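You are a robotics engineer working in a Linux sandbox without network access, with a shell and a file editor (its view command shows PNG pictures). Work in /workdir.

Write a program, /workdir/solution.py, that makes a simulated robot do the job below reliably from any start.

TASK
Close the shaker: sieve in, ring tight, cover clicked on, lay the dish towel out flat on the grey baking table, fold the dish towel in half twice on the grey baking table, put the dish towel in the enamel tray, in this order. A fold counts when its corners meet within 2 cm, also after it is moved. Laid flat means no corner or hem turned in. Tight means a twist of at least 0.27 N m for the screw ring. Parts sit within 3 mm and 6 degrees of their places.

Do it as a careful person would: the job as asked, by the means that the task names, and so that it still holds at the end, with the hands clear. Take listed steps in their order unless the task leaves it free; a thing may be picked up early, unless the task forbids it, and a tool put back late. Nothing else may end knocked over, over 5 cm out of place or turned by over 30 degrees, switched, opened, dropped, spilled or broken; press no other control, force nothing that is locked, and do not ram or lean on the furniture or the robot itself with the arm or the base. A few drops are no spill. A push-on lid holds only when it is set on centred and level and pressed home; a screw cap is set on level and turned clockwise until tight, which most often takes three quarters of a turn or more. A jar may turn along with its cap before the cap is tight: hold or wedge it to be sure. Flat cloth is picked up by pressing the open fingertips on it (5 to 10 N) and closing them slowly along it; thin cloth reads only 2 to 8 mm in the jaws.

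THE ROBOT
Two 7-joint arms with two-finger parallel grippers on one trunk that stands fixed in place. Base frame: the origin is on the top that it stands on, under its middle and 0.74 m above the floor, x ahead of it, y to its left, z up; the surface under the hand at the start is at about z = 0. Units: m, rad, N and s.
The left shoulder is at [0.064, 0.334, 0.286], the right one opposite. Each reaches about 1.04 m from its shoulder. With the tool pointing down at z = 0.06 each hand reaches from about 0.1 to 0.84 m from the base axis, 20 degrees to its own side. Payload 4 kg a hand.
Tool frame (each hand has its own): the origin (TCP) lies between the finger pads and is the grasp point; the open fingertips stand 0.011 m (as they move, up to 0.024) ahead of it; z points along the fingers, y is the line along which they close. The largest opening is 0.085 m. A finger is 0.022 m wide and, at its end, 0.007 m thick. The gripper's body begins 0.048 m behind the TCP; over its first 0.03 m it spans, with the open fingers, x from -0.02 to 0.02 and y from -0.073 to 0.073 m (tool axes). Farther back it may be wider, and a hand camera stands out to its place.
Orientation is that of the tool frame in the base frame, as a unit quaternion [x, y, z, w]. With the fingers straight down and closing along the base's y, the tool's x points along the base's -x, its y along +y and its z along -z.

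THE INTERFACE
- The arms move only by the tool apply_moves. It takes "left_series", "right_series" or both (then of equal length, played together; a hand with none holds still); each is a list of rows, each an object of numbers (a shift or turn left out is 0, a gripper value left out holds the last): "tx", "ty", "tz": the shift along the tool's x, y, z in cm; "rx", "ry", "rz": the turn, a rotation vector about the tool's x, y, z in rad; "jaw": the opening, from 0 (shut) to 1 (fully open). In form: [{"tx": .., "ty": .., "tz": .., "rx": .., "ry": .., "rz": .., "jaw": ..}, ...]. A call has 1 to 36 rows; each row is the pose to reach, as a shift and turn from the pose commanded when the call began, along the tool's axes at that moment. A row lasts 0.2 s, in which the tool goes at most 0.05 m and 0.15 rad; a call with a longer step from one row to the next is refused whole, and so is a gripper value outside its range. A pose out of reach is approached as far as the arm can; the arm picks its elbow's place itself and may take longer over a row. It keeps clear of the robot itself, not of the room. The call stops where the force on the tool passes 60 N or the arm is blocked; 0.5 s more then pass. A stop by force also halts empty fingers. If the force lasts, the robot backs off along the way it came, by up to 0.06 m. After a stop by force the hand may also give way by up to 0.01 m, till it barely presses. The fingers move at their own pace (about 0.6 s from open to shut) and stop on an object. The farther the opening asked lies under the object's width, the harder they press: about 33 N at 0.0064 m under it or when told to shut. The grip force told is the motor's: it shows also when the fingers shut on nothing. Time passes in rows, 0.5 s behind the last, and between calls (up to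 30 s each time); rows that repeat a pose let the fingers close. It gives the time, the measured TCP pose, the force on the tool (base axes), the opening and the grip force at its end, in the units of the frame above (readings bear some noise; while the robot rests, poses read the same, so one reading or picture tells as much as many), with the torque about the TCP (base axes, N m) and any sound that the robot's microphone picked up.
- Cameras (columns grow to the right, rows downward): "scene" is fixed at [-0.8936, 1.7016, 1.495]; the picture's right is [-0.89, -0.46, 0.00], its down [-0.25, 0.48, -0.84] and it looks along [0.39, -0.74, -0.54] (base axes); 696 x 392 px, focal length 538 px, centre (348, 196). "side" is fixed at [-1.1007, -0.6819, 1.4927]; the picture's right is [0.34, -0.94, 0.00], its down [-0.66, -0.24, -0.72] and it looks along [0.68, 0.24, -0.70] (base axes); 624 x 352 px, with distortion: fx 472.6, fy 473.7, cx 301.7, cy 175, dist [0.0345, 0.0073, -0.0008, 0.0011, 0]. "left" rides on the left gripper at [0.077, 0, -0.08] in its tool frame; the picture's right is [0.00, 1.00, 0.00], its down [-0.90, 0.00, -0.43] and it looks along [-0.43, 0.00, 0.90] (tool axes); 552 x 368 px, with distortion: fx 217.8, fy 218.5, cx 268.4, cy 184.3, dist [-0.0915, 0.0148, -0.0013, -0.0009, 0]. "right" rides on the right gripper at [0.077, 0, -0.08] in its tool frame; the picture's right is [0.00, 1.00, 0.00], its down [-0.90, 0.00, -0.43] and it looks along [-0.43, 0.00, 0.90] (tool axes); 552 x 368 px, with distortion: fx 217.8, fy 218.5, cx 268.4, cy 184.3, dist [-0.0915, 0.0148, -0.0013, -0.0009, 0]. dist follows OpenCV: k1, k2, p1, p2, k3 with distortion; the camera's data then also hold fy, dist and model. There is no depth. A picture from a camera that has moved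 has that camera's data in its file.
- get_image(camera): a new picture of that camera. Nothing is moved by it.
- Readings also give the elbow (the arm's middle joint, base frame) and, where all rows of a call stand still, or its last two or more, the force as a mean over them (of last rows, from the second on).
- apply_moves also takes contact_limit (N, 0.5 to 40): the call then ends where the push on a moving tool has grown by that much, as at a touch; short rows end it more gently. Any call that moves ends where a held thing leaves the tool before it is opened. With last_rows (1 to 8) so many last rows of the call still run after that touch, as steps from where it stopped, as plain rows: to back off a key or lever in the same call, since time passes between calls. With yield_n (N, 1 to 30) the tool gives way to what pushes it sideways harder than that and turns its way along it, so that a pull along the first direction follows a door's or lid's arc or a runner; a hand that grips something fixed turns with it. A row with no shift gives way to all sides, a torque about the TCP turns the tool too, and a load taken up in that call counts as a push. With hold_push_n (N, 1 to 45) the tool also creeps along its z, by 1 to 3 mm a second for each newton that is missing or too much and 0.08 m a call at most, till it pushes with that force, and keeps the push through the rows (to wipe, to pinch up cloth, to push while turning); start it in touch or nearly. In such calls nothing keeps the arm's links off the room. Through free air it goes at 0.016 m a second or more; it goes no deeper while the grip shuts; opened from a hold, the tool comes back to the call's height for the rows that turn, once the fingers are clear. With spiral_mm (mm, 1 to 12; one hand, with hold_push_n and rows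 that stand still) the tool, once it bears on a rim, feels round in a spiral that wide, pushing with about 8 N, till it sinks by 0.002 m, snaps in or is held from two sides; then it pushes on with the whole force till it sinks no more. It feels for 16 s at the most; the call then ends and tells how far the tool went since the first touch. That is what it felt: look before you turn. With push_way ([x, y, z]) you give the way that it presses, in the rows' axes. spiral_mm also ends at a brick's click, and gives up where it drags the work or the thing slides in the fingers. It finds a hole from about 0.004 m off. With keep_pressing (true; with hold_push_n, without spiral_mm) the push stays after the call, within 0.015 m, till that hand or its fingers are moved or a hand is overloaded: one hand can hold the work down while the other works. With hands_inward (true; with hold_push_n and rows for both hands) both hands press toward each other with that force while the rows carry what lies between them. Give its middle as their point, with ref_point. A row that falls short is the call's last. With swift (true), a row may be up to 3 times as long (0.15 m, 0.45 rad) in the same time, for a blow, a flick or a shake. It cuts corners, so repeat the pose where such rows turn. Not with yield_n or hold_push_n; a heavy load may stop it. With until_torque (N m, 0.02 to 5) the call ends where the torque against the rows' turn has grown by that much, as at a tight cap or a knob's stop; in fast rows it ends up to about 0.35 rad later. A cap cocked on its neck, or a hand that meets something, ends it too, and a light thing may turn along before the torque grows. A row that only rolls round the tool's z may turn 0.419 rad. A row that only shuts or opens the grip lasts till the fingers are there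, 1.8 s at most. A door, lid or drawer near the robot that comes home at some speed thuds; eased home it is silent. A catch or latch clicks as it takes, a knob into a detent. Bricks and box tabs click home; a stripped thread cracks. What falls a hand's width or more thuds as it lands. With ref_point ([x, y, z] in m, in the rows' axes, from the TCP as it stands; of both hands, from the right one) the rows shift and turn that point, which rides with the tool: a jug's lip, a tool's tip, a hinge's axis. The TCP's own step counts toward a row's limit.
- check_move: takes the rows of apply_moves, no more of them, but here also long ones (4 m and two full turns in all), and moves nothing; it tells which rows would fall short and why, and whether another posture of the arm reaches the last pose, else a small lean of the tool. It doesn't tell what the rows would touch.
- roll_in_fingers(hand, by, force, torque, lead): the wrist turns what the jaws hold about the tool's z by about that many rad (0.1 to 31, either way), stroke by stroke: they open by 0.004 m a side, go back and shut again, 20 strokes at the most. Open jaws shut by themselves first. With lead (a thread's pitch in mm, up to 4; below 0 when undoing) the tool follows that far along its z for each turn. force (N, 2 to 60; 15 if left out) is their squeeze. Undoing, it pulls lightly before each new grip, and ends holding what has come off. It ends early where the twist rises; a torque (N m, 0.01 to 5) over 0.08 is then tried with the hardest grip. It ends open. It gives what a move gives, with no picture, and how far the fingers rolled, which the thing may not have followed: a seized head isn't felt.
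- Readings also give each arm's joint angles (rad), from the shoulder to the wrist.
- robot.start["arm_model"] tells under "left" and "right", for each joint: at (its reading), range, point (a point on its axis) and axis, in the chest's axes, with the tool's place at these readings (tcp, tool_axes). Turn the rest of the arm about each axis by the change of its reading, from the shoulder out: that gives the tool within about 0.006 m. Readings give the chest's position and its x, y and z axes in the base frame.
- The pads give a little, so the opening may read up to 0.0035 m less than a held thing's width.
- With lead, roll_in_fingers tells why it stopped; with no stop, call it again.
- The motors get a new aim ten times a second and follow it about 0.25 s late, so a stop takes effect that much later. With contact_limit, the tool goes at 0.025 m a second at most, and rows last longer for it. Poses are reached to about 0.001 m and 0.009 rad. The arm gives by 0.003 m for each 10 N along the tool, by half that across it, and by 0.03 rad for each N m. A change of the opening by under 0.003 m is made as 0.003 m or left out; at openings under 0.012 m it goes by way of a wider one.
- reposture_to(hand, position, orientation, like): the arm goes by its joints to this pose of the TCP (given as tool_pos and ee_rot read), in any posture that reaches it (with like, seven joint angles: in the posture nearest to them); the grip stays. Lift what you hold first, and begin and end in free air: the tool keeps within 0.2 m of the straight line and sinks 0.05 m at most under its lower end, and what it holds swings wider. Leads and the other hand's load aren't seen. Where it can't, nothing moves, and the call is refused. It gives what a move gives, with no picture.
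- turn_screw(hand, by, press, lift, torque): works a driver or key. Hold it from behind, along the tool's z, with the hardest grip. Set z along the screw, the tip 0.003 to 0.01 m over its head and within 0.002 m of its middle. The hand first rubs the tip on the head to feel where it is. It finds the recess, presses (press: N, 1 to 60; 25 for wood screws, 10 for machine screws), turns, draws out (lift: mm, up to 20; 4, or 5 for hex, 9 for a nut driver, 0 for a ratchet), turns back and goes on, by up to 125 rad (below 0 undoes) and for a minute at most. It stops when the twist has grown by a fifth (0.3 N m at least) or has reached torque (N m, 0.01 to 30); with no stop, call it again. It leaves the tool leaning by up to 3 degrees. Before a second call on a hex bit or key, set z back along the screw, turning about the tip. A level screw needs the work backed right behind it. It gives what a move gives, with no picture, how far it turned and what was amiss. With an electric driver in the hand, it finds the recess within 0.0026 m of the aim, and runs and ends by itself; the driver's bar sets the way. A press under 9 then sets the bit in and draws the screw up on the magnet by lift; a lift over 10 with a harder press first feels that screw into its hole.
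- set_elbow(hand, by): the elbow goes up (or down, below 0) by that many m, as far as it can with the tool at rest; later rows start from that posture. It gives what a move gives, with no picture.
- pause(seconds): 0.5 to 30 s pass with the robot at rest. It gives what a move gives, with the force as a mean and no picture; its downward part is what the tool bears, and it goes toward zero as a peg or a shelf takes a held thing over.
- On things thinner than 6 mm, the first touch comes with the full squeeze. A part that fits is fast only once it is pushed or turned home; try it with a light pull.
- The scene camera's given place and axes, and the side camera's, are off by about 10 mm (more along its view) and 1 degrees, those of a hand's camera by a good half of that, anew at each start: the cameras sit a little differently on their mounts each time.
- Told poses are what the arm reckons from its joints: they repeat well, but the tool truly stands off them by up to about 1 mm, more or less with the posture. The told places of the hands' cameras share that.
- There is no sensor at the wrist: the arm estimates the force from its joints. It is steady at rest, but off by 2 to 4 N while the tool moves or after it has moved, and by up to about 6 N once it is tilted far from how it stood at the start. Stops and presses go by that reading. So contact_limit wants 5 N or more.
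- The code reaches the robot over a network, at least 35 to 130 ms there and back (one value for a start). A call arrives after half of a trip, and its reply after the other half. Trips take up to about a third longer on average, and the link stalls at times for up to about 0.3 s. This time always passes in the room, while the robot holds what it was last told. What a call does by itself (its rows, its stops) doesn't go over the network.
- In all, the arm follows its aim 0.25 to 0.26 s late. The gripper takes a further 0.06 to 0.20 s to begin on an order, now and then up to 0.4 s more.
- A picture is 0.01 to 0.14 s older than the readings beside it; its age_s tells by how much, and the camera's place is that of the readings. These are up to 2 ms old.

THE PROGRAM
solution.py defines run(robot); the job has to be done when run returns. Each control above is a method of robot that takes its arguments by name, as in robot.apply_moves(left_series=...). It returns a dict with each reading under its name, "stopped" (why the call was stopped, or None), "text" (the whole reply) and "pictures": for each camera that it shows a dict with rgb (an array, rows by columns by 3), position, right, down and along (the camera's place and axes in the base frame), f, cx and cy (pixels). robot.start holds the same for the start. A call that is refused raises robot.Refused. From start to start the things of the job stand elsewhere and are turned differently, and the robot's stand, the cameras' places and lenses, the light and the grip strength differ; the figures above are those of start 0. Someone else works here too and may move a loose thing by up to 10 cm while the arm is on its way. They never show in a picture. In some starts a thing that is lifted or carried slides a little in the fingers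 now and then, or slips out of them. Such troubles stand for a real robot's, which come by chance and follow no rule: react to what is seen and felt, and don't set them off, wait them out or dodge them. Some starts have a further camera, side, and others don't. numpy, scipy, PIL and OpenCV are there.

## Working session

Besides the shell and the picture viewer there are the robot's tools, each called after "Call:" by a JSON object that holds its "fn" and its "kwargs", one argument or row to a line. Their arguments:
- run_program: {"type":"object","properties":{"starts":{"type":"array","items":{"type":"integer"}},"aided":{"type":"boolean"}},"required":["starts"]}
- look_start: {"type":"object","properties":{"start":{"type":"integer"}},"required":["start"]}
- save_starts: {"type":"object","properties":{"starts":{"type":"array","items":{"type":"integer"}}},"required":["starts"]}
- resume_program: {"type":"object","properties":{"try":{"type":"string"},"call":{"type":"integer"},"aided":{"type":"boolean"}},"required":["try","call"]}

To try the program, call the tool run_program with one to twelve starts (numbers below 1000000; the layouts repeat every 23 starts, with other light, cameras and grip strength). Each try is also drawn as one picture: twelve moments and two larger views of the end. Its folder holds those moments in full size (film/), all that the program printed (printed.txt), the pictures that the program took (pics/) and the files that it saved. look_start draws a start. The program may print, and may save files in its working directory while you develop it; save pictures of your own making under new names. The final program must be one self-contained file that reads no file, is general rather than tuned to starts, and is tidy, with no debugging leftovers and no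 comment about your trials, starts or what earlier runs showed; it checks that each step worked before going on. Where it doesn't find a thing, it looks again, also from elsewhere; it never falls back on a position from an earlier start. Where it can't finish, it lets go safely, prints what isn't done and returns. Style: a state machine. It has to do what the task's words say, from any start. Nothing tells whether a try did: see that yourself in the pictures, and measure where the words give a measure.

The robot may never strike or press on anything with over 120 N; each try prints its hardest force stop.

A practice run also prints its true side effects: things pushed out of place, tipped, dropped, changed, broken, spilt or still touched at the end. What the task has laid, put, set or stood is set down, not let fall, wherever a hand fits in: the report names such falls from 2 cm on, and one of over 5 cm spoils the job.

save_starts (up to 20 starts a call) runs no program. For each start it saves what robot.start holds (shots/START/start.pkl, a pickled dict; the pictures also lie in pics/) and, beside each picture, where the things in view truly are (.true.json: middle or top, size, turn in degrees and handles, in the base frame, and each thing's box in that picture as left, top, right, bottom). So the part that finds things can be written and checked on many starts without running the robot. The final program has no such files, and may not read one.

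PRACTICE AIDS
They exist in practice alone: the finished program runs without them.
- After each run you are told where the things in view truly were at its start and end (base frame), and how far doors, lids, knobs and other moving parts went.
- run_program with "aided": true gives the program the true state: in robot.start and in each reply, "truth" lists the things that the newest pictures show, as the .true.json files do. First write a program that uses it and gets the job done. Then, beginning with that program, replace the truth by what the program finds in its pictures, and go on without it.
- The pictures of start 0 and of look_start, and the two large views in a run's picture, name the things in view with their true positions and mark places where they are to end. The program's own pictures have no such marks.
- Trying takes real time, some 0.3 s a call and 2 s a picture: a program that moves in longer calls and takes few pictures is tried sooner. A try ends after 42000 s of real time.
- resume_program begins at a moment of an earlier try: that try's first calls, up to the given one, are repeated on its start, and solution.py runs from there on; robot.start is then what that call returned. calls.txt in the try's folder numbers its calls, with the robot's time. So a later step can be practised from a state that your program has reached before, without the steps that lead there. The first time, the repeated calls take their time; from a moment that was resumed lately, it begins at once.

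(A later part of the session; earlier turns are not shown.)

```bash
cd /workdir; grep -H -B7 "right layers" runs/143_start207/log.txt | cut -c1-260 | sed 's/runs.143_start//; s/.log.txt//' | head -40; grep -H -B5 "right layers" runs/143_start20[389]/log.txt runs/143_start210/log.txt| cut -c1-220 | sed 's/runs.143_start//; s/.log.txt//' | head -70
```

```text
207-38 apply t=77.6(3) l [0.3551, 0.1163, 0.0847] F[1.9, 0.3, 1.1] w0.0465 g0 r [0.5861, -0.2867, 0.083] F[0.9, 0.0, 1.3] w0.0465 g0
207-39 apply t=78.6(2) l [0.3557, 0.1167, 0.0234] F[0.1, 1.5, 0.5] w0.0465 g0 r [0.5872, -0.2871, 0.025] F[-1.1, -1.1, -0.3] w0.0465 g0
207-40 apply t=81.5(14) l [0.359, 0.113, 0.0252] F[1.7, -3.8, 7.1] w0.0023 g27 r [0.5881, -0.2827, 0.0258] F[-2.6, 4.2, 8.1] w0.0116 g35
207-GAPS shut (569 -291 7) (359 110 3) (580 276 13) (348 -142 1) 01:452 32:478 03:266 12:276 02:567 13:252 0.57
207-43 apply t=82.6(4) l [0.357, 0.1135, 0.0476] F[3.4, -4.7, -2.5] w0.0023 g27 r [0.5852, -0.283, 0.045] F[-3.2, 4.3, -1.3] w0.0116 g35
207-44 apply t=84.8(7) l [0.3574, 0.1121, 0.0473] F[0.6, 0.6, 0.4] w0.0502 g0 r [0.585, -0.2811, 0.0449] F[0.6, -0.8, -0.1] w0.0505 g0
207-45 apply t=85.8(1) l [0.3564, 0.1157, 0.1071] F[-0.1, 0.4, -0.3] w0.0502 g0 r [0.5872, -0.2873, 0.1068] F[0.3, -0.2, -1.5] w0.0505 g0
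207:FAILED spread the right fingers did not get the right layers (11.6 mm)
--
207-52 apply t=102.3(2) l [0.3404, 0.0955, 0.0844] F[1.1, 1.6, 2.1] w0.0459 g0 r [0.5842, -0.2997, 0.0837] F[0.1, -1.1, 0.9] w0.0459 g0
207-53 apply t=103.3(2) l [0.3428, 0.0958, 0.0238] F[-0.1, -0.9, 1.1] w0.0459 g0 r [0.5842, -0.3001, 0.0242] F[-1.5, -0.3, 0.3] w0.0459 g0
207-54 apply t=106.2(16) l [0.3443, 0.0919, 0.0253] F[4.3, -4.9, 6.8] w0.0020 g35 r [0.5837, -0.2953, 0.0259] F[-2.8, 4.2, 6.0] w0.0125 g39
207-GAPS shut (581 -299 1) (345 91 5) (567 257 17) (349 -153 1) 01:455 32:464 03:274 12:277 02:556 13:244 0.58
207-57 apply t=107.2(4) l [0.3436, 0.0925, 0.0468] F[2.8, -4.8, -1.0] w0.0020 g35 r [0.5815, -0.2961, 0.0454] F[-4.0, 3.5, -0.7] w0.0125 g40
207-58 apply t=109.5(8) l [0.3445, 0.0903, 0.0469] F[-0.3, 0.9, -0.2] w0.0505 g0 r [0.5812, -0.2944, 0.0453] F[0.5, -0.4, -1.1] w0.0502 g0
207-59 apply t=110.5(1) l [0.3418, 0.0948, 0.1066] F[0.9, 0.5, -0.7] w0.0505 g0 r [0.5836, -0.3001, 0.1075] F[-0.2, -0.3, -0.3] w0.0502 g0
207:FAILED spread the right fingers did not get the right layers (12.5 mm)
--
207-66 apply t=127.2(3) l [0.3301, 0.077, 0.0842] F[0.6, -0.2, 1.9] w0.0465 g0 r [0.5889, -0.3072, 0.084] F[-0.2, -0.1, 0.0] w0.0465 g0
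207-67 apply t=128.2(1) l [0.3314, 0.0789, 0.0236] F[0.4, -0.2, 1.4] w0.0465 g0 r [0.5897, -0.3069, 0.0249] F[-1.0, -0.7, -0.2] w0.0465 g0
207-68 apply t=131.1(12) l [0.3332, 0.074, 0.0251] F[3.4, -4.0, 6.4] w0.0020 g40 r [0.5891, -0.3014, 0.0259] F[-2.7, 3.8, 6.9] w0.0125 g40
207-GAPS shut (579 -310 5) (335 74 5) (553 248 14) (350 -164 1) 01:454 32:459 03:271 12:279 02:558 13:238 0.58
207-71 apply t=132.1(4) l [0.3329, 0.0748, 0.0474] F[3.0, -4.2, 0.0] w0.0020 g40 r [0.587, -0.3019, 0.0451] F[-2.6, 3.8, -2.3] w0.0119 g38
207-72 apply t=134.7(6) l [0.3339, 0.0739, 0.0471] F[0.7, -0.2, 0.3] w0.0495 g0 r [0.5863, -0.3006, 0.0445] F[-0.1, -1.0, -0.8] w0.0502 g0
207-73 apply t=135.8(1) l [0.3306, 0.077, 0.1062] F[0.0, 0.8, -0.4] w0.0495 g0 r [0.5888, -0.3064, 0.1072] F[0.2, -2.4, -2.5] w0.0502 g0
207:FAILED spread the right fingers did not get the right layers (11.9 mm)
203-64 apply t=127.1(35) l [0.3852, 0.133, 0.0254] F[2.5, -0.5, 6.8] w0.0025 g7 r [0.6261, -0.1852, 0.0279] F[-2.8, 3.1, 6.7] w0.0076 g24
203-GAPS shut (615 -186 2) (385 138 2) (606 333 1) (406 -79 1) 01:397 32:457 03:234 12:294 02:519 13:218 0.56
203-67 apply t=128.2(4) l [0.3838, 0.1347, 0.0472] F[1.1, 0.5, -0.1] w0.0025 g7 r [0.6245, -0.1874, 0.0482] F[-0.1, 1.4, 0.3] w0.0076 g24
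203-68 apply t=129.6(4) l [0.3829, 0.1347, 0.0469] F[0.6, 1.2, -0.4] w0.0500 g0 r [0.6252, -0.1874, 0.0484] F[-0.1, 2.0, 0.4] w0.0504 g0
203-69 apply t=130.6(2) l [0.3837, 0.1345, 0.1068] F[0.8, 0.7, 0.0] w0.0500 g0 r [0.6245, -0.1877, 0.108] F[0.2, 0.1, 0.1] w0.0504 g0
203:FAILED spread the right fingers did not get the right layers (7.6 mm)
--
208-68 apply t=146.6(36) l [0.5805, 0.2858, 0.0261] F[-2.1, -5.6, 8.2] w0.0040 g11 r [0.3707, -0.0945, 0.0254] F[1.0, 3.8, 7.4] w0.0124 g34
208-GAPS shut (601 -277 1) (351 103 19) (578 285 2) (368 -80 1) 01:455 32:421 03:305 12:291 02:562 13:184 0.59
208-71 apply t=147.6(3) l [0.5791, 0.2861, 0.0468] F[-2.7, -3.3, 1.8] w0.0036 g10 r [0.37, -0.0949, 0.0482] F[3.8, 5.6, 1.1] w0.0116 g32
208-72 apply t=149.9(7) l [0.5778, 0.2843, 0.047] F[0.8, 1.2, -1.4] w0.0504 g0 r [0.3709, -0.0926, 0.0489] F[-1.3, -0.3, 1.5] w0.0504 g0
208-73 apply t=150.9(2) l [0.5811, 0.2901, 0.1085] F[1.6, -0.8, -0.2] w0.0504 g0 r [0.3688, -0.0976, 0.1071] F[-1.4, -1.2, 0.8] w0.0504 g0
208:FAILED spread the right fingers did not get the right layers (11.6 mm)
--
209-117 apply t=236.7(11) l [0.3513, 0.1377, 0.0255] F[0.4, 1.1, 7.2] w0.0016 g31 r [0.6442, -0.1781, 0.0272] F[-0.7, -1.1, 7.1] w0.0108 g33
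209-GAPS shut (389 -93 2) (587 315 15) (351 133 13) (646 -173 5) 01:453 32:425 03:269 12:298 02:229 13:491 0.56
209-120 apply t=237.7(3) l [0.349, 0.1392, 0.0479] F[0.8, 3.0, 2.2] w0.0016 g31 r [0.6427, -0.1797, 0.0476] F[-0.5, -1.6, 0.8] w0.0108 g32
209-121 apply t=239.5(4) l [0.3491, 0.1388, 0.0477] F[0.9, 2.0, 1.3] w0.0500 g0 r [0.6434, -0.1792, 0.0479] F[0.0, -1.4, 1.1] w0.0508 g0
209-122 apply t=240.5(0) l [0.3502, 0.1386, 0.1075] F[-1.4, 2.0, 1.0] w0.0500 g0 r [0.643, -0.1797, 0.108] F[-0.9, 0.0, 0.8] w0.0504 g0
209:FAILED spread the right fingers did not get the right layers (10.8 mm)
--
209-295 apply t=498.4(4) l [0.6127, 0.2248, 0.0471] F[-0.2, 1.3, -0.8] w0.0000 g21 r [0.6172, -0.2454, 0.0458] F[-1.2, -1.3, 0.5] w0.0020 g42
209-    | stopped in row 1 (left hand): the held thing left the tool; the commanded pose is now the measured one
209-296 apply t=499.4(3) l [0.6138, 0.2215, 0.0503] F[-1.7, -0.4, -1.0] w0.0000 g21 r [0.6193, -0.2434, 0.0505] F[-0.8, -1.6, -0.3] w0.0020 g42
209-297 apply t=500.8(3) l [0.6137, 0.2217, 0.0503] F[-1.6, -0.5, -0.9] w0.0504 g0 r [0.6191, -0.2435, 0.0502] F[-0.8, -1.6, -0.2] w0.0504 g0
209-298 apply t=501.8(0) l [0.6137, 0.2215, 0.1108] F[0.2, 0.6, 1.5] w0.0504 g0 r [0.6186, -0.2434, 0.1103] F[-0.8, -0.9, 0.2] w0.0504 g0
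209:FAILED spread the left fingers did not get the right layers (0.0 mm)
--
209-340 apply t=556.0(29) l [0.6012, 0.2412, 0.0256] F[0.4, 0.0, 6.4] w0.0000 g17 r [0.6135, -0.2171, 0.0251] F[-0.4, 0.9, 7.7] w0.0036 g5
209-GAPS shut (307 -252 6) (300 230 1) (602 239 1) (616 -216 2) 01:482 32:455 03:311 12:302 02:572 13:546 0.97
209-343 apply t=557.2(3) l [0.5993, 0.2426, 0.0472] F[-1.2, 0.9, 0.1] w0.0000 g17 r [0.6122, -0.2198, 0.0454] F[0.2, -0.8, 0.7] w0.0032 g4
209-344 apply t=558.6(3) l [0.5995, 0.2425, 0.0474] F[-1.3, 0.8, 0.0] w0.0504 g0 r [0.6123, -0.2197, 0.0455] F[-0.4, -1.4, 0.0] w0.0500 g0
209-345 apply t=559.6(0) l [0.5999, 0.2426, 0.1074] F[-1.4, 2.5, -0.4] w0.0504 g0 r [0.6122, -0.2191, 0.1055] F[-0.6, -1.1, 0.1] w0.0500 g0
209:FAILED spread the left fingers did not get the right layers (0.0 mm)
--
210-242 apply t=392.6(4) l [0.6253, 0.1868, 0.0442] F[-0.5, 1.2, -0.5] w0.0000 g24 r [0.5922, -0.2761, 0.0436] F[1.0, 0.5, -2.3] w0.0024 g6
210-    | stopped in row 1 (left hand): the held thing left the tool; the commanded pose is now the measured one
210-243 apply t=393.4(3) l [0.6254, 0.1815, 0.0492] F[-1.0, 1.6, -1.0] w0.0000 g25 r [0.5933, -0.2725, 0.0497] F[1.0, -1.3, -2.0] w0.0024 g6
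210-244 apply t=394.7(3) l [0.6257, 0.1812, 0.0494] F[-0.9, 1.8, -1.1] w0.0504 g0 r [0.5932, -0.2724, 0.0506] F[0.8, -0.4, -1.7] w0.0497 g0
210-245 apply t=395.7(0) l [0.6251, 0.1816, 0.1096] F[-0.9, 0.9, -1.5] w0.0504 g0 r [0.5929, -0.2718, 0.1106] F[1.3, 0.4, -3.6] w0.0497 g0
210:FAILED spread the left fingers did not get the right layers (0.0 mm)
```

```bash
cd /workdir; cat src/a_base.py | sed -n 1,281p
```

```text
"""Close a shaker, then lay out, fold and put away a dish towel, with two arms and their hand cameras."""
import collections
import contextlib
import itertools
import math
import os, pickle, time  # DEV

import cv2
import numpy as np
from scipy.interpolate import CubicHermiteSpline
from scipy.ndimage import gaussian_filter1d, minimum_filter1d
from scipy.optimize import least_squares
from scipy.spatial.transform import Rotation as Rot

PI = math.pi
X, Y, Z = np.eye(3)
HANDS = ('left', 'right')
SIDE = {'left': 1, 'right': -1}
OTHER = {'left': 'right', 'right': 'left'}
SHOULDER = {h: np.array([0.06, 0.33 * SIDE[h], 0.286]) for h in HANDS}
OPEN = 0.085                    # widest opening of the jaws
LOOK_DOWN = 0.44                # pitch of a hand whose camera looks straight down
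WALL_X, WALL_Y = 0.73, -0.925
CUPBOARD_X, CUPBOARD_Z = 0.405, 0.745
_log = []  # DEV
def say(*a):  # DEV
    if not _log: _log.append(open('log.txt', 'a', buffering=1))  # DEV
    print(*[np.round(x * 1.0, 4).tolist() if isinstance(x, (np.ndarray, float)) else x for x in a], file=_log[0])  # DEV


class Failed(Exception):
    """A step did not work out; the state machine decides what follows."""


class Parted(Failed):
    """A move ended because something that the fingers touched has left them."""


# ---------------------------------------------------------------- geometry

def vec(*values):
    return np.array(values, float)


def norm(v):
    return np.linalg.norm(v, axis=-1)


def unit(v):
    return np.asarray(v, float) / np.maximum(norm(v), 1e-12)[..., None]


def turned(rotvec):
    return Rot.from_rotvec(rotvec).as_matrix()


def at_height(p, z):
    return vec(p[0], p[1], z)


def heading(v):
    return math.atan2(v[1], v[0])


def wrapped(angle, period=2 * PI):
    return (angle + period / 2) % period - period / 2


def down(yaw, pitch=0.0):
    """Fingers down. At yaw pi the camera is on the +x side; pitch leans the fingers toward the camera."""
    return turned(Z * yaw) @ np.diag([-1.0, 1.0, -1.0]) @ turned(Y * pitch)


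def inward(hand, pitch, swing=0.0):
    """Fingers leaning toward the other arm with the camera beneath; swing points them toward +x."""
    return down(PI + SIDE[hand] * (PI / 2 + swing), -pitch)


def tip_ahead(width):
    """How far the fingertips stand ahead of the TCP at an opening."""
    return 0.011 + 0.013 * (1 - (width / OPEN) ** 2)


def to(position=None, axes=None, width=None):
    """One hand's part of a key pose; what is left out stays as it is."""
    return None if position is None else np.array(position, float), axes, width


def hand_spheres(position, axes, width):
    """Centres and radii of spheres that stand for the fingers, the gripper, its camera and the wrist."""
    tip, half = tip_ahead(width), width / 2
    finger = [(half + 0.0035, tip - 0.003, 0.003), (half + 0.005, tip - 0.016, 0.005),
              (half + 0.009, tip - 0.034, 0.008), (0.6 * half + 0.036, -0.06, 0.013)]
    balls = [(x * max(0.004, 0.011 - r), y * s, z, r) for y, z, r in finger for x in (-1, 1) for s in (-1, 1)]
    balls += [(0, 0, -0.075, 0.03), (0, 0, -0.11, 0.042), (0, 0, -0.2, 0.05), (0, 0, -0.31, 0.055),
              (0.077, 0, -0.085, 0.025), (0.06, 0, -0.17, 0.04)]
    balls = np.array(balls)
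    return position + balls[:, :3] @ axes.T, balls[:, 3]


def room_clearance(position, axes, posts):
    """Distance of a hand's body from the table, the walls, the cupboard and posts (each a top's middle and a radius)."""
    centres, radii = hand_spheres(position, axes, 0.04)
    x, y, z = centres[-10:].T
    rooms = [np.hypot(np.maximum(CUPBOARD_X - x, 0), np.maximum(CUPBOARD_Z - z, 0)), WALL_X - x, y - WALL_Y, z]
    rooms += [np.hypot(np.maximum(np.hypot(x - top[0], y - top[1]) - radius, 0), np.maximum(z - top[2], 0)) for top, radius in posts]
    return (np.min(rooms, axis=0) - radii[-10:]).min()


# ---------------------------------------------------------------- motion

class Chain:
    """Kinematics of one arm, used to choose plain elbow-up postures."""

    def __init__(self, start, hand):
        model, chest = start['arm_model'][hand], np.array(start['chest position'])
        self.at, self.range = np.array(model['at']), np.array(model['range'])
        self.points, self.axes = np.array(model['point']) + chest, unit(model['axis'])
        self.tcp = np.array(model['tcp']) + chest
        self.tool = Rot.from_matrix(np.array(model['tool_axes']).T).as_matrix()

    def forward(self, joints):
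        axes, shift = np.eye(3), np.zeros(3)
        for point, step in zip(self.points, turned(self.axes * (joints - self.at)[:, None])):
            shift, axes = shift + axes @ (point - step @ point), axes @ step
        return axes @ self.tcp + shift, axes @ self.tool

    def posture(self, position, axes):
        def misfit(joints):
            p, r = self.forward(joints)
            return np.r_[(p - position) * 10, Rot.from_matrix(r.T @ axes).as_rotvec() * 3,
                         joints * [0, 0.002, 0.02, 0, 0.004, 0, 0.002]]

        low, high = self.range[:, 0] + 0.05, self.range[:, 1] - 0.05
        low[5] = 0.05
        base = heading(position - self.points[0]) * self.axes[0][2]
        seeds = [np.clip([base, 0.5, 0, 1.6, 0, 1.0, roll], low + 0.01, high - 0.01) for roll in (0, 2, -2)]
        return min((least_squares(misfit, q, bounds=(low, high)) for q in seeds), key=lambda fit: fit.cost).x


class Arms:
    """Moves both hands through key poses given in the base frame, and keeps the newest readings."""

    def __init__(self, robot):
        self.robot, self.reading = robot, robot.start
        self.posts = []         # what stands in the way and is no longer to be touched
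        self.snapped = False    # whether the microphone has picked up a snap
        self.calls, self.truth = 0, robot.start.get('truth')  # DEV
        if 'arm_model' not in robot.start: robot.start['arm_model'] = pickle.load(open('/workdir/shots/0/start.pkl', 'rb'))['arm_model']; robot.start.setdefault('chest position', [0, 0, 0.2858])  # DEV
        self.chain = {h: Chain(robot.start, h) for h in HANDS}

    def place(self, hand):
        return np.array(self.reading[hand + '_tool_pos'])

    def axes(self, hand):
        return Rot.from_quat(self.reading[hand + '_ee_rot']).as_matrix()

    def width(self, hand):
        return self.reading[hand + '_gripper_width']

    def force(self, hand):
        return np.array(self.reading[hand + '_force'])

    def call(self, control, **arguments):
        t0 = time.time(); self.calls += 1  # DEV
        try:
            reply = getattr(self.robot, control)(**arguments)
        except self.robot.Refused as refusal:
            say(self.calls, control, 'REFUSED', refusal)  # DEV
            raise Failed(f'{control} was refused: {refusal}') from None
        self.snapped |= any(line.startswith('heard:') and ('snap' in line or 'click' in line) for line in reply['text'].split('\n'))
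        if 'left_tool_pos' in reply:
            self.reading = reply
            say(self.calls, control[:5], 't=%.1f(%d)' % (reply['time'], time.time() - t0), *['%s %s F%s w%.4f g%d' % (h[0], np.round(self.place(h), 4).tolist(), reply[h + '_force'], self.width(h), reply[h + '_gripper_force']) for h in HANDS if h + '_series' in arguments or arguments.get('hand') == h])  # DEV
            [say('    |', l[:200]) for l in reply['text'].split('\n') if not l.startswith(('time:', 'left_', 'right_', 'chest', 'left joints', 'right joints', 'stops so'))]  # DEV
        if control == 'check_move' and 'short' in reply['text']: say(self.calls, 'check', reply['text'][:150])  # DEV
        if reply.get('truth'): self.truth = reply['truth']  # DEV
        return reply

    def series(self, hand, poses):
        """Rows for apply_moves that lead through these poses."""
        origin, frame = self.place(hand), self.axes(hand)
        rows = []
        for position, axes, width in poses:
            change = np.r_[frame.T @ (position - origin) * 100, Rot.from_matrix(frame.T @ axes).as_rotvec()]
            rows.append(dict(zip(('tx', 'ty', 'tz', 'rx', 'ry', 'rz'), change.tolist())))
            if width is not None:
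                rows[-1]['jaw'] = float(np.clip(width / OPEN, 0, 1))
        return rows

    def path(self, keys, step, soft):
        """One pose per row and hand. Corners are rounded over `soft` rows, else the ends are eased."""
        hands = [h for h in HANDS if any(h in key for key in keys)]
        now = {h: (self.place(h), self.axes(h)) for h in hands}
        poses = {h: [] for h in hands}
        for index, key in enumerate(keys):
            legs, count = {}, key.get('rows', 1)
            for h in hands:
                (p, r), (q, s, width) = now[h], key.get(h, to())
                now[h] = q, s = p if q is None else q, r if s is None else s
                legs[h] = p, r, q - p, Rot.from_matrix(r.T @ s).as_rotvec(), width
                count = max(count, math.ceil(max(norm(q - p) / step, norm(legs[h][3]) / 0.135)))
            shares = [1.0] * count
            if not soft and count >= 3 and index == len(keys) - 1:
                shares[-1:] = [0.7, 0.3]
            if not soft and count >= 3 and index == 0:
                shares[:1] = [0.3, 0.7]
            for u in np.cumsum(shares) / sum(shares):
                for h, (p, r, shift, turn, width) in legs.items():
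                    poses[h].append((p + shift * u, r @ turned(turn * u), width))
        for h in hands if soft else ():
            padded = [(self.place(h), self.axes(h), None)] * (soft - 1) + poses[h] + poses[h][-1:] * (soft - 1)
            windows = [padded[i:i + soft] for i in range(len(padded) - soft + 1)]
            poses[h] = [(np.mean([p for p, _, _ in w], axis=0),
                         Rot.from_matrix([r for _, r, _ in w]).mean().as_matrix(), w[0][2]) for w in windows]
        return poses

    def go(self, *keys, step=0.046, soft=0, **options):
        """Move through key poses, each a dict of hand: to(...), with 'rows' for its least duration."""
        poses = self.path(keys, step, soft)
        for h, rows in poses.items():
            least = min(0.008, room_clearance(self.place(h), self.axes(h), self.posts) - 0.002)
            if min(room_clearance(p, r, self.posts) for p, r, _ in rows) < least:
                raise Failed(f'the {h} hand would come too near something')
        count = len(next(iter(poses.values())))
        size = math.ceil(count / math.ceil(count / 36))
        for first in range(0, count, size):
            rows = {h + '_series': self.series(h, poses[h][first:first + size]) for h in poses}
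            reply = self.call('apply_moves', **rows, **options)
            if 'out of reach' in reply['text']:
                raise Failed('a pose was out of reach')
            if reply['stopped'] and 'as was asked' not in reply['text']:
                raise (Parted if 'left the tool' in reply['text'] else Failed)(reply['stopped'])
            if reply['stopped']:
                break
        return reply

    def move(self, hand, *keys, **options):
        return self.go(*[{hand: key} for key in keys], **options)

    def grip(self, hand, width, rows=2):
        return self.go({hand: to(width=width), 'rows': rows})

    def leave(self, *keys, **options):
        """Move with fingers that are not meant to keep what they touch."""
        for _ in range(3):
            with contextlib.suppress(Parted):
                return self.go(*keys, **options)
        return self.go(*keys, **options)

    def settle(self, hand, position, axes):
        """Take out what is left of the arm's following error."""
        if norm((self.place(hand) - position)[:2]) > 0.0005:
            self.go({hand: to(position, axes), 'rows': 2})

    def feel(self, hand, shift, limit=6):
        """Move slowly until the hand or its load touches something; tells whether it did."""
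        return bool(self.move(hand, to(self.place(hand) + shift), step=0.004, contact_limit=limit)['stopped'])

    def reaches(self, hand, *keys):
        poses = self.path([{hand: key} for key in keys], 1.0, 0)[hand]
        if min(room_clearance(p, r, self.posts) for p, r, _ in poses) < 0.008:
            return False
        poses = poses[::-1][::math.ceil(len(poses) / 12)][::-1] if len(poses) > 36 else poses
        return 'fall short' not in self.call('check_move', **{hand + '_series': self.series(hand, poses)})['text']

    def reposture(self, hand, position, axes):
        position = np.array(position, float)
        self.call('reposture_to', hand=hand, position=position.tolist(),
                  orientation=Rot.from_matrix(axes).as_quat().tolist(),
                  like=self.chain[hand].posture(position, axes).tolist())

    def travel(self, hand, position, axes, width=None):
        """Go through free air: straight if the arm can, else by its joints."""
        if self.reaches(hand, to(position, axes, width)):
            self.move(hand, to(position, axes, width))
        else:
            self.reposture(hand, position, axes)
            if width is not None:
                self.grip(hand, width)
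```

```bash
cd /workdir; cat src/e_sight.py
```

```text
# ---------------------------------------------------------------- seeing the towel and the tray

LONG, SHORT = 0.49, 0.337       # the towel's sides
CHECK = 0.035                   # from one of its stripes to the next
Tip = collections.namedtuple('Tip', 'place out angle')
Corner = collections.namedtuple('Corner', 'tip height blunt lack')


def disc(radius):
    return cv2.getStructuringElement(cv2.MORPH_ELLIPSE, (2 * radius + 1,) * 2)


def skew(corners):
    """How far a four-sided shape leans: the shift of its second end, toward the robot, against the first."""
    sides = np.roll(corners, -1, axis=0) - corners
    return (sides[0] - sides[2]) @ unit(sides[1] - sides[3]) / 2


def dye(view):
    """How much of the towel's red each pixel shows; wood and enamel, which are yellow too, show none."""
    return view.redness - np.maximum(view.yellowness, 0) * 0.8


class Plan:
    """Views joined into a map of a level plane, with a pixel to the millimetre (rows along x, columns along y)."""

    def __init__(self, views, centre, reach, solids=(), height=0.002):
        self.origin = vec(centre[0] - reach[0], centre[1] - reach[1], height)
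        cells = np.moveaxis(np.mgrid[:int(2000 * reach[0]), :int(2000 * reach[1])], 0, -1)
        points = self.world(cells)
        self.dye, self.level, self.yellow, best = (np.zeros(cells.shape[:2], np.float32) for _ in range(4))
        for view in views:
            coarse = view.project(self.world(np.moveaxis(np.mgrid[1.5:len(cells):4, 1.5:cells.shape[1]:4], 0, -1)))
            pixels = cv2.resize(coarse.astype(np.float32), None, fx=4, fy=4)[:len(cells), :cells.shape[1]]
            pixels = np.pad(pixels, [(0, n - m) for n, m in zip(cells.shape, pixels.shape)], 'edge')
            sharpness = (sample(view.clear(solids, 4), pixels) > 0.99) * (view.place[2] - height) / norm(points - view.place) ** 3
            better = sharpness > best
            for target, image in ((self.dye, dye(view)), (self.level, view.level), (self.yellow, view.yellowness)):
                target[better] = sample(image, pixels)[better]
            best = np.maximum(best, sharpness)
        self.seen = best > 0

    def world(self, cells):
        return self.origin + np.concatenate([cells * 0.001, np.zeros(np.shape(cells)[:-1] + (1,))], axis=-1)

    def at(self, image, points):
        return sample(image.astype(np.float32), (points - self.origin)[..., 1::-1] * 1000)

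    def grain(self, points, way):
        """How well the checks round these points run along and across a direction, from -1 to 1."""
        smooth = cv2.GaussianBlur(self.dye, (0, 0), 1.5)
        slope = (cv2.Sobel(smooth, -1, 0, 1) + 1j * cv2.Sobel(smooth, -1, 1, 0)) * np.exp(-1j * heading(way))
        power = np.abs(slope) ** 2 * cv2.erode(self.seen.astype(np.uint8), disc(5))
        fit, misfit = (self.at(cv2.blur(power * wave(4 * np.angle(slope)), (36, 36)), points) for wave in (np.cos, np.sin))
        return fit / (np.hypot(fit, misfit) + 1e-3)

    def towel(self):
        """The cells that the towel covers: its checks, with the pale stripes between them closed."""
        dyed = self.dye > np.maximum(0.1, 0.45 * cv2.dilate(self.dye, disc(3)))
        dyed = cv2.morphologyEx(dyed.astype(np.uint8), cv2.MORPH_OPEN, np.ones((3, 3)))
        dyed &= cv2.dilate((self.dye > 0.45).astype(np.uint8), disc(16))
        patches = blobs(cv2.morphologyEx(dyed, cv2.MORPH_CLOSE, disc(9)), 6000)
        if not patches:
            raise Failed('the towel is not in view')
        return patches[0]


class Outline:
    """The edge of the towel on a plan, as points in order round it."""

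    def __init__(self, plan):
        self.plan, self.mask = plan, plan.towel()
        cells = max(cv2.findContours(self.mask.astype(np.uint8), cv2.RETR_EXTERNAL, cv2.CHAIN_APPROX_NONE)[0], key=len)
        self.area, cells = cv2.contourArea(cells) * 1e-6, cells[:, 0, ::-1]
        self.points = plan.world(cells) * [1, 1, 0]
        self.true = cv2.erode(plan.seen.astype(np.uint8), disc(4), borderValue=0)[tuple(cells.T)] > 0
        self.centre = plan.world(np.argwhere(self.mask).mean(axis=0)) * [1, 1, 0]

    def line(self, start, end):
        """The straight piece of edge near a stretch: a point on it, and its direction."""
        along = unit(end - start)
        offsets = self.points[self.true] - start
        near = (0 < offsets @ along) & (offsets @ along < norm(end - start)) & (np.abs(offsets @ np.cross(Z, along)) < 0.02)
        if near.sum() < 25:
            raise Failed("the towel's edge is not in view")
        dx, dy, x, y = cv2.fitLine((offsets[near, :2] * 1000).astype(np.float32), cv2.DIST_L1, 0, 0.01, 0.01).ravel()
        return start + vec(x, y, 0) / 1000, vec(dx, dy, 0) * np.sign(vec(dx, dy, 0) @ along)

    def corner(self, tip, first, second, stretch):
        """Where the edges that leave a tip in about these directions meet, as judged from a stretch of them."""
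        for _ in range(2):
            (p, first), (q, second) = (self.line(tip + way * stretch[0], tip + way * stretch[1]) for way in (first, second))
            if abs(first @ second) > 0.9:
                raise Failed('the towel has no corner there')
            tip = p + first * np.linalg.solve(np.c_[first[:2], -second[:2]], (q - p)[:2])[0]
        return tip

    def tips(self):
        """Where the outline comes to a point: the place, the way it points and its angle."""
        ring, found = gaussian_filter1d(self.points, 3, axis=0, mode='wrap'), []
        back, ahead = (unit(np.roll(ring, shift, axis=0) - ring) for shift in (26, -26))
        angles, out = np.arccos(np.clip((back * ahead).sum(axis=1), -1, 1)), -unit(back + ahead)
        convex = self.plan.at(self.mask, ring - out * 0.01) > self.plan.at(self.mask, ring + out * 0.01)
        angles[~convex | ~minimum_filter1d(self.true, 21, mode='wrap')] = PI
        for i in np.flatnonzero((angles == minimum_filter1d(angles, 51, mode='wrap')) & (angles < 2.5)):
            found.append(Tip(self.points[i], out[i], angles[i]))
        return found

    def long_hem(self, usable, shunned, least):
        """The two tips that are likeliest to be the ends of an uncovered long hem; None if none score at least this.

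        Tips near the shunned places are second choice.
        """
        found = []
        for first, second in itertools.combinations(filter(usable, self.tips()), 2):
            way, length = second.place - first.place, norm(second.place - first.place)
            if LONG - 0.075 < length < LONG + 0.025:
                line, inside = first.place + np.linspace(0.08, 0.92, 16)[:, None] * way, unit(np.cross(Z, way))
                inside *= np.sign(inside @ (self.centre - first.place))
                straight = self.plan.grain(line + inside * 0.028, way).mean()
                bare = 1 - self.plan.at(self.mask, line - inside * 0.02).mean()
                blunt = sum(max(0, tip.angle - 1.75) for tip in (first, second))
                score = straight + 0.5 * bare - blunt - 6 * abs(length - LONG)
                dislike = 0.3 * sum(norm(tip.place - place) < 0.08 for tip in (first, second) for place in shunned)
                say('hem', first.place, second.place, 'len %.3f straight %.2f bare %.2f blunt %.2f -> %.2f - %.1f' % (length, straight, bare, blunt, score, dislike))  # DEV
                if score > least:
                    found.append((score - dislike, [first, second]))
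        return max(found, key=lambda hem: hem[0])[1] if found else None

    def corners(self, stretch):
        """The corners of a four-sided towel, anticlockwise, beginning with a long side that runs toward +y or +x."""
        centre, size, angle = cv2.minAreaRect((self.points[:, :2] * 1000).astype(np.float32))
        along = turned(Z * (math.radians(angle) + PI / 2 * (size[1] > size[0])))[:, 0]
        along *= np.sign(along @ (0.5, 1, 0))
        across = np.cross(Z, along)
        return np.array([self.corner((vec(*centre, 0) + along * a * max(size) / 2 + across * b * min(size) / 2) / 1000,
                                     -along * a, -across * b, stretch) for a, b in ((-1, -1), (1, -1), (1, 1), (-1, 1))])

    def bluntness(self, corners):
        return np.array([norm(self.points - corner).min() for corner in corners])

    def rectangle(self, long, short, slack, stretch=(0.022, 0.11)):
        """The corners, if the towel is a straight-sided rectangle of this size within the slack; else None."""
        try:
            corners = self.corners(stretch)
        except Failed:
            return None
        sides = np.roll(corners, -1, axis=0) - corners
        points = self.points[self.true & (norm(self.points[:, None] - corners).min(axis=1) > 0.05)]
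        bulge = np.abs(np.einsum('psk,sk->ps', points[:, None] - corners, unit(np.cross(Z, sides)))).min(axis=1).max()
        say('RECT', mm(corners[:, :2]), 'sides', mm(norm(sides)), 'bulge', mm(bulge), 'skew', mm(skew(corners)), 'blunt', mm(self.bluntness(corners)))  # DEV
        return corners if max(*np.abs(norm(sides) - (long, short) * 2), bulge, abs(skew(corners)) / 2) < slack else None

    def stripe_phase(self, start, end):
        """Where the stripes lie against the edge between two corners, as a complex number."""
        along, depths, phase = unit(end - start), np.arange(-0.02, 0.1, 0.0005), 0
        edge = start + np.arange(0.04, norm(end - start) - 0.04, 0.001)[:, None] * along
        dyed = self.plan.at(self.plan.dye, edge[:, None] + depths[:, None] * np.cross(Z, along))
        for first in range(0, len(edge) - 70, 35):
            profile = dyed[first:first + 70].mean(axis=0)
            depth = depths - depths[np.argmax(profile > 0.2 * profile[depths > 0.03].mean())]
            phase += (profile * (np.abs(depth - 0.006 - CHECK) < CHECK)) @ np.exp(2j * PI * depth / CHECK)
        return phase

    def pale_hems(self, corners):
        """Whether the flat towel ends in a pale stripe along its far and along its left side; opposite hems differ."""
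        phases = np.array([self.stripe_phase(*side) for side in zip(corners, np.roll(corners, -1, axis=0))])
        return (phases[[0, 1]] * phases[[2, 3]].conj()).imag > 0


def cloth_near(view, corner, out, solids):
    """The cloth that a close view shows round a corner: how far each point lies ahead of it along `out`, and aside."""
    ahead, aside = np.mgrid[-0.06:0.03:0.0005, -0.06:0.06:0.0005]
    pixels = view.project(corner + Z * 0.001 + ahead[..., None] * out + aside[..., None] * np.cross(Z, out))
    seen = sample(view.clear(solids), pixels) > 0.99
    near = cv2.dilate((sample(dye(view), pixels) > 0.4).astype(np.uint8), disc(24)) > 0
    warmth = sample(view.redness + view.yellowness, pixels)
    if (seen & ~near).any():
        warmth -= np.median(warmth[seen & ~near])
    cloth = (warmth > np.maximum(0.1, 0.4 * cv2.dilate(warmth, disc(3)))) & near & seen
    cloth = cv2.morphologyEx(cloth.astype(np.uint8), cv2.MORPH_OPEN, disc(2))
    for patch in blobs(cv2.morphologyEx(cloth, cv2.MORPH_CLOSE, disc(10))):
        return ahead[patch], aside[patch]
    raise Failed("the towel's corner is not in view")


def apex(ahead, aside):
    """Where the right angle lies that just takes in the cloth at a corner: how far ahead, and aside."""
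    end = ahead > ahead.max() - 0.016
    first, second = (ahead + aside)[end].max(), (ahead - aside)[end].max()
    return vec(first + second, first - second) / 2


def stack_corners(view, corner, ways, pale, solids):
    """The corners that show in a stack: the two outermost and the top layer's. Also how smooth the top layer lies."""
    out = unit(ways.sum(axis=0)) * -1
    ahead, aside = cloth_near(view, corner, out, solids)
    picks = [np.argmax(ahead + slant * aside - (ahead < ahead.max() - 0.03)) for slant in (-0.42, 0.42)]
    *outer, tip = corner + np.array([*np.c_[ahead, aside][picks], apex(ahead, aside)]) @ [out, np.cross(Z, out)]
    top, match = top_corner(view, at_height(tip, 2 * corner[2]), ways, pale)
    return np.array([top, *outer])[:, :2], match


def top_corner(view, corner, ways, pale):
    """The corner of a stack's top layer by its checks, and how well the worst patch of them matches a smooth towel's.

    The ways lead inward from its long hem and from its short one; pale tells which of them end in a pale stripe.
    """
    def best(image, pattern):
        _, score, _, (column, row) = cv2.minMaxLoc(cv2.matchTemplate(image, pattern, cv2.TM_CCOEFF_NORMED))
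        return score, row, column

    depths, cells, dyed = np.arange(5, 85) * 0.001, np.moveaxis(np.mgrid[-7:115, -7:115], 0, -1) * 0.001, dye(view)
    checks = np.outer(*[np.clip(np.abs(wrapped(depths - stripe, CHECK)) / 0.003 - 1.43, 0, 1)
                        for stripe in np.where(pale, 0.003, (0.024, 0.03))]).astype(np.float32)
    frames = [ways @ turned(Z * yaw) for yaw in np.arange(-0.2, 0.21, 0.04)]
    maps = [sample(dyed, view.project(corner + cells @ frame)) for frame in frames]
    (_, row, column), turn = max((best(seen[4:-4, 4:-4], checks), turn) for turn, seen in enumerate(maps))
    patches = np.array([best(maps[turn][row + i:, column + j:][:40, :40], checks[i:i + 32, j:j + 32])
                        for i in (0, 24, 48) for j in (0, 24, 48)])
    return corner + (patches[0, 1:] + (row - 12, column - 12)) * 0.001 @ frames[turn], patches[:, 0].min()


class Tray:
    """The enamel tray, found as a rectangle of its size that is creamier than the table."""

    HALF, RIM = vec(0.155, 0.125), 0.028

    def __init__(self, views):
        plan, cell = Plan(views, (0.2, -0.62), (0.264, 0.3), height=self.RIM), 3
        cream = np.clip((cv2.blur(plan.yellow, (5, 5)) - np.percentile(plan.yellow[plan.seen], 40)) / 0.025 - 1, -1, 1)
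        votes = (cream * (plan.seen & ~cv2.dilate((plan.dye > 0.15).astype(np.uint8), disc(12)).astype(bool)))[::cell, ::cell]
        grid, fits = np.moveaxis(np.mgrid[-80:81, -80:81], 0, -1) * cell * 0.001, []
        for yaw in np.radians(np.arange(-90, 90, 2)):
            beyond = (np.abs(grid @ turned(Z * yaw)[:2, :2]) - self.HALF).max(axis=-1)
            band = (np.clip(-beyond / 0.002, -1, 1) * (np.abs(beyond) < 0.03)).astype(np.float32)
            score = cv2.filter2D(votes, -1, band, borderType=cv2.BORDER_CONSTANT) / np.abs(band).sum()
            fits.append((score.max(), yaw, np.array(np.unravel_index(score.argmax(), score.shape))))
        score, yaw, place = max(fits, key=lambda fit: fit[0])
        self.centre, self.axes = plan.world(place * cell) * [1, 1, 0], turned(Z * yaw)
        say('TRAY', self.centre, round(math.degrees(yaw)), float(score))  # DEV
        if score < 0.45:
            raise Failed('the tray is not in view')

    def beyond(self, points):
        """How far points lie outside the rim (below 0: inside)."""
        return (np.abs((points - self.centre) @ self.axes)[..., :2] - self.HALF).max(axis=-1)


def red_patch(view, solids=()):
    """Where the towel lies as one view shows it, as points of the table; None if it does not show."""
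    red = cv2.morphologyEx(((dye(view) > 0.45) * view.clear(solids)).astype(np.uint8), cv2.MORPH_OPEN, np.ones((2, 2)))
    for patch in blobs(cv2.morphologyEx(red, cv2.MORPH_CLOSE, disc(6)), 300)[:2]:
        points = view.on_plane(pixels_of(patch), 0.02) * [1, 1, 0]
        x, y, _ = np.median(points, axis=0)
        if -0.07 < x < WALL_X and WALL_Y < y < 0.47:
            return points
    return None
```

```bash
cd /workdir; for s in 200 201 203 206 207 211; do echo == $s; grep -E "^(GAPS (stretched|towed|survey|landed|stroked)|STATE|STAGGER)" runs/143_start$s/log.txt | awk '/STATE second fold/{f=1} f{print} /STATE take out/{if(f)exit}' | cut -c1-170; done; ls runs/143_start207 | head -80
```

```text
== 200
STATE second fold call 255 t 375.7
GAPS landed (301 192 14) (304 192 1) (346 190 20) (344 189 31) 01:13 32:11 03:46 12:46 02:45 13:50 0.25
GAPS stroked (301 194 2) (302 192 1) (330 193 29) (281 191 5) 01:2 32:54 03:20 12:39 02:39 13:21 0.27
GAPS stretched (299 195 2) (301 194 1) (308 198 25) (279 193 5) 01:2 32:35 03:20 12:25 02:24 13:22 0.27
STATE find tray call 278 t 402.4
STATE inspect quarter call 280 t 406.8
GAPS survey (300 195 2) (301 194 1) (308 198 25) (279 193 5) 01:1 32:35 03:21 12:25 02:24 13:22 0.27
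STAGGER left 32 [[301, 167], [282, 192], [281, 192]] [287, 193, 0] [[0.999, 0.038, 0.0], [0.058, -0.998, 0.0]] match 0.94 pale 0 0
STATE put away call 286 t 415.7
GAPS towed (271 -554 6) (273 -556 5) (270 -559 22) (260 -535 5) 01:3 32:31 03:21 12:17 02:16 13:24 0.26
STATE inspect tray call 294 t 433.9
GAPS survey (271 -554 6) (273 -556 5) (270 -559 22) (260 -535 5) 01:3 32:31 03:21 12:17 02:16 13:24 0.27
STAGGER right 24 [[273, -557], [260, -537], [260, -537]] [264, -539, 0] [[0.309, -0.951, 0.0], [-0.923, -0.384, 0.0]] match 0.92 pale 0 0
STATE done
STATE take out call 299 t 444.3
== 201
STATE second fold call 216 t 369.7
GAPS landed (301 245 7) (302 241 15) (346 247 23) (348 237 16) 01:9 32:12 03:48 12:45 02:47 13:46 0.26
GAPS stroked (301 245 5) (297 242 8) (305 248 27) (335 230 31) 01:5 32:35 03:45 12:21 02:22 13:46 0.26
GAPS stretched (299 245 1) (294 246 1) (298 252 15) (307 245 23) 01:5 32:13 03:23 12:15 02:15 13:25 0.26
STATE find tray call 239 t 396.9
STATE inspect quarter call 241 t 401.2
GAPS survey (299 245 1) (294 246 1) (298 252 15) (307 245 23) 01:5 32:13 03:23 12:15 02:15 13:25 0.26
STAGGER left 8 [[300, 246], [298, 250], [294, 243]] [296, 249, 0] [[0.998, -0.061, 0.0], [-0.069, -0.998, 0.0]] match 0.87 pale 0 1
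STATE put away call 247 t 410.3
GAPS towed (223 -530 8) (218 -526 8) (220 -528 22) (221 -546 30) 01:6 32:19 03:27 12:14 02:14 13:29 0.24
STATE inspect tray call 255 t 433.0
GAPS survey (223 -530 8) (218 -526 8) (220 -528 22) (221 -546 30) 01:6 32:19 03:27 12:14 02:14 13:29 0.26
STAGGER right 11 [[221, -538], [218, -527], [218, -527]] [222, -525, 0] [[0.546, -0.838, 0.0], [-0.828, -0.561, 0.0]] match 0.70 pale 0 1
STATE done
STATE take out call 260 t 444.1
== 203
STATE second fold call 268 t 416.6
GAPS landed (329 229 22) (328 216 15) (288 212 6) (294 212 19) 01:14 32:14 03:39 12:41 02:47 13:34 0.26
GAPS stroked (284 219 21) (287 205 14) (286 211 4) (289 215 13) 01:15 32:10 03:10 12:11 02:18 13:10 0.26
GAPS stretched (285 222 20) (289 209 13) (288 213 3) (290 217 12) 01:15 32:10 03:10 12:10 02:19 13:8 0.27
STATE find tray call 291 t 446.1
STATE inspect quarter call 293 t 450.6
GAPS survey (285 222 20) (289 209 13) (288 213 3) (290 217 12) 01:15 32:10 03:10 12:10 02:19 13:8 0.27
STAGGER left 9 [[287, 212], [285, 221], [285, 221]] [282, 220, 0] [[1.0, 0.027, 0.0], [0.043, -0.999, 0.0]] match 0.94 pale 1 0
STATE put away call 299 t 460.6
GAPS towed (229 -569 20) (218 -575 16) (230 -573 8) (230 -574 15) 01:13 32:7 03:7 12:14 02:12 13:12 0.25
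STATE inspect tray call 307 t 480.0
GAPS survey (231 -569 20) (220 -575 15) (231 -573 8) (232 -574 15) 01:13 32:7 03:7 12:13 02:12 13:12 0.26
STAGGER right 13 [[225, -574], [234, -576], [223, -569]] [232, -569, 0] [[0.045, -0.999, 0.0], [-0.999, -0.05, 0.0]] match 0.96 pale 1 0
STATE done
STATE take out call 312 t 490.4
== 206
STATE second fold call 168 t 257.2
GAPS landed (314 200 8) (310 197 1) (348 198 27) (360 192 40) 01:8 32:18 03:56 12:46 02:38 13:63 0.25
GAPS stroked (314 200 4) (310 196 1) (329 201 15) (312 205 14) 01:6 32:17 03:11 12:24 02:18 13:15 0.27
GAPS stretched (314 198 3) (309 194 1) (315 200 12) (311 202 13) 01:6 32:4 03:11 12:13 02:9 13:14 0.27
STATE find tray call 191 t 282.9
STATE inspect quarter call 193 t 287.5
GAPS survey (314 198 3) (309 194 1) (315 200 12) (311 202 13) 01:6 32:4 03:11 12:13 02:9 13:14 0.27
STAGGER left 6 [[315, 199], [311, 200], [309, 198]] [304, 193, 0] [[0.999, 0.032, 0.0], [0.018, -1.0, 0.0]] match 0.95 pale 0 0
STATE put away call 199 t 296.9
GAPS towed (314 -614 7) (314 -613 5) (313 -618 15) (313 -612 17) 01:2 32:6 03:10 12:11 02:9 13:12 0.25
STATE inspect tray call 207 t 315.3
GAPS survey (314 -614 7) (314 -613 5) (313 -619 15) (313 -612 17) 01:2 32:7 03:10 12:11 02:9 13:12 0.26
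STAGGER right 8 [[316, -621], [316, -614], [316, -613]] [315, -611, 0] [[-0.13, -0.992, 0.0], [-0.997, 0.075, 0.0]] match 0.96 pale 0 0
STATE done
STATE take out call 212 t 324.1
== 207
STATE second fold call 297 t 476.0
GAPS landed (347 209 20) (348 194 12) (305 204 4) (309 203 17) 01:17 32:13 03:38 12:44 02:45 13:40 0.25
GAPS stroked (308 208 25) (318 198 23) (305 204 3) (308 206 13) 01:14 32:10 03:12 12:24 02:22 13:16 0.25
GAPS stretched (300 208 21) (308 202 17) (301 203 2) (304 204 13) 01:10 32:11 03:9 12:16 02:19 13:5 0.26
STATE find tray call 320 t 504.9
STATE inspect quarter call 322 t 509.5
GAPS survey (300 208 21) (308 202 17) (301 203 2) (304 204 13) 01:10 32:11 03:9 12:16 02:19 13:5 0.26
STAGGER left 5 [[302, 206], [305, 208], [300, 206]] [295, 208, 0] [[1.0, -0.0, 0.0], [0.029, -1.0, 0.0]] match 0.90 pale 1 0
STATE put away call 328 t 518.6
GAPS towed (283 -514 23) (275 -524 22) (286 -517 6) (284 -517 16) 01:12 32:10 03:7 12:20 02:17 13:12 0.25
STATE inspect tray call 336 t 541.1
GAPS survey (284 -514 24) (276 -524 22) (286 -517 6) (284 -517 17) 01:12 32:11 03:7 12:20 02:18 13:11 0.25
STAGGER right 12 [[282, -520], [285, -518], [275, -511]] [288, -513, 0] [[-0.173, -0.985, 0.0], [-0.988, 0.152, 0.0]] match 0.92 pale 1 0
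STATE done
STATE take out call 341 t 550.6
== 211
STATE second fold call 245 t 385.7
GAPS landed (303 207 14) (302 203 1) (354 208 15) (351 207 22) 01:13 32:7 03:48 12:54 02:51 13:53 0.25
GAPS stroked (302 209 9) (301 204 1) (311 209 16) (303 210 20) 01:9 32:9 03:11 12:18 02:11 13:20 0.26
GAPS stretched (303 211 8) (302 205 1) (311 214 12) (303 212 18) 01:9 32:10 03:10 12:16 02:9 13:18 0.26
STATE find tray call 268 t 412.6
STATE inspect quarter call 270 t 416.9
GAPS survey (303 211 8) (302 205 1) (311 214 12) (303 212 18) 01:9 32:10 03:10 12:16 02:9 13:18 0.26
STAGGER left 12 [[312, 217], [304, 210], [303, 210]] [302, 215, 0] [[0.999, -0.05, 0.0], [-0.027, -1.0, 0.0]] match 0.96 pale 0 0
STATE put away call 276 t 426.0
GAPS towed (258 -467 16) (259 -469 5) (240 -475 16) (245 -469 26) 01:11 32:12 03:16 12:22 02:19 13:25 0.25
STATE inspect tray call 284 t 448.9
GAPS survey (259 -467 16) (259 -469 5) (241 -475 16) (245 -469 26) 01:11 32:12 03:17 12:21 02:19 13:25 0.26
STAGGER right 13 [[245, -476], [259, -476], [250, -469]] [257, -461, 0] [[-0.051, -0.999, 0.0], [-1.0, 0.011, 0.0]] match 0.87 pale 0 0
STATE done
STATE take out call 289 t 458.4
calls.txt
film
film.png
log.txt
p006r.pkl
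p006r.png
p008map.png
p008r.pkl
p008r.png
p012r.pkl
p012rshut.png
p018l.pkl
p018lhang.png
p020l.pkl
p020l.png
p020map.png
p024l.pkl
p024lshut.png
p028l.pkl
p028ltaut.png
p030l.pkl
p030llaid.png
p031r.pkl
p031rlaid.png
p035l.pkl
p035l.png
p036map.png
p036r.pkl
p036r.png
p041l.pkl
p041lshut.png
p042r.pkl
p042rshut.png
p049l.pkl
p049l.png
p050map.png
p050r.pkl
p050r.png
p055l.pkl
p055lshut.png
p056r.pkl
p056rshut.png
p063l.pkl
p063l.png
p064map.png
p064r.pkl
p064r.png
p069l.pkl
p069lshut.png
p070r.pkl
p070rshut.png
p077l.pkl
p077l.png
p078map.png
p078r.pkl
p078r.png
p083l.pkl
p083lshut.png
p084r.pkl
p084rshut.png
p088l.pkl
p088ltaut.png
p090l.pkl
p090llaid.png
p091r.pkl
p091rlaid.png
p096l.pkl
p096l.png
p097map.png
p097r.pkl
p097r.png
p102l.pkl
p102lshut.png
p103r.pkl
p103rshut.png
p107l.pkl
p107ltaut.png
p109l.pkl
p109llaid.png
p110r.pkl
```

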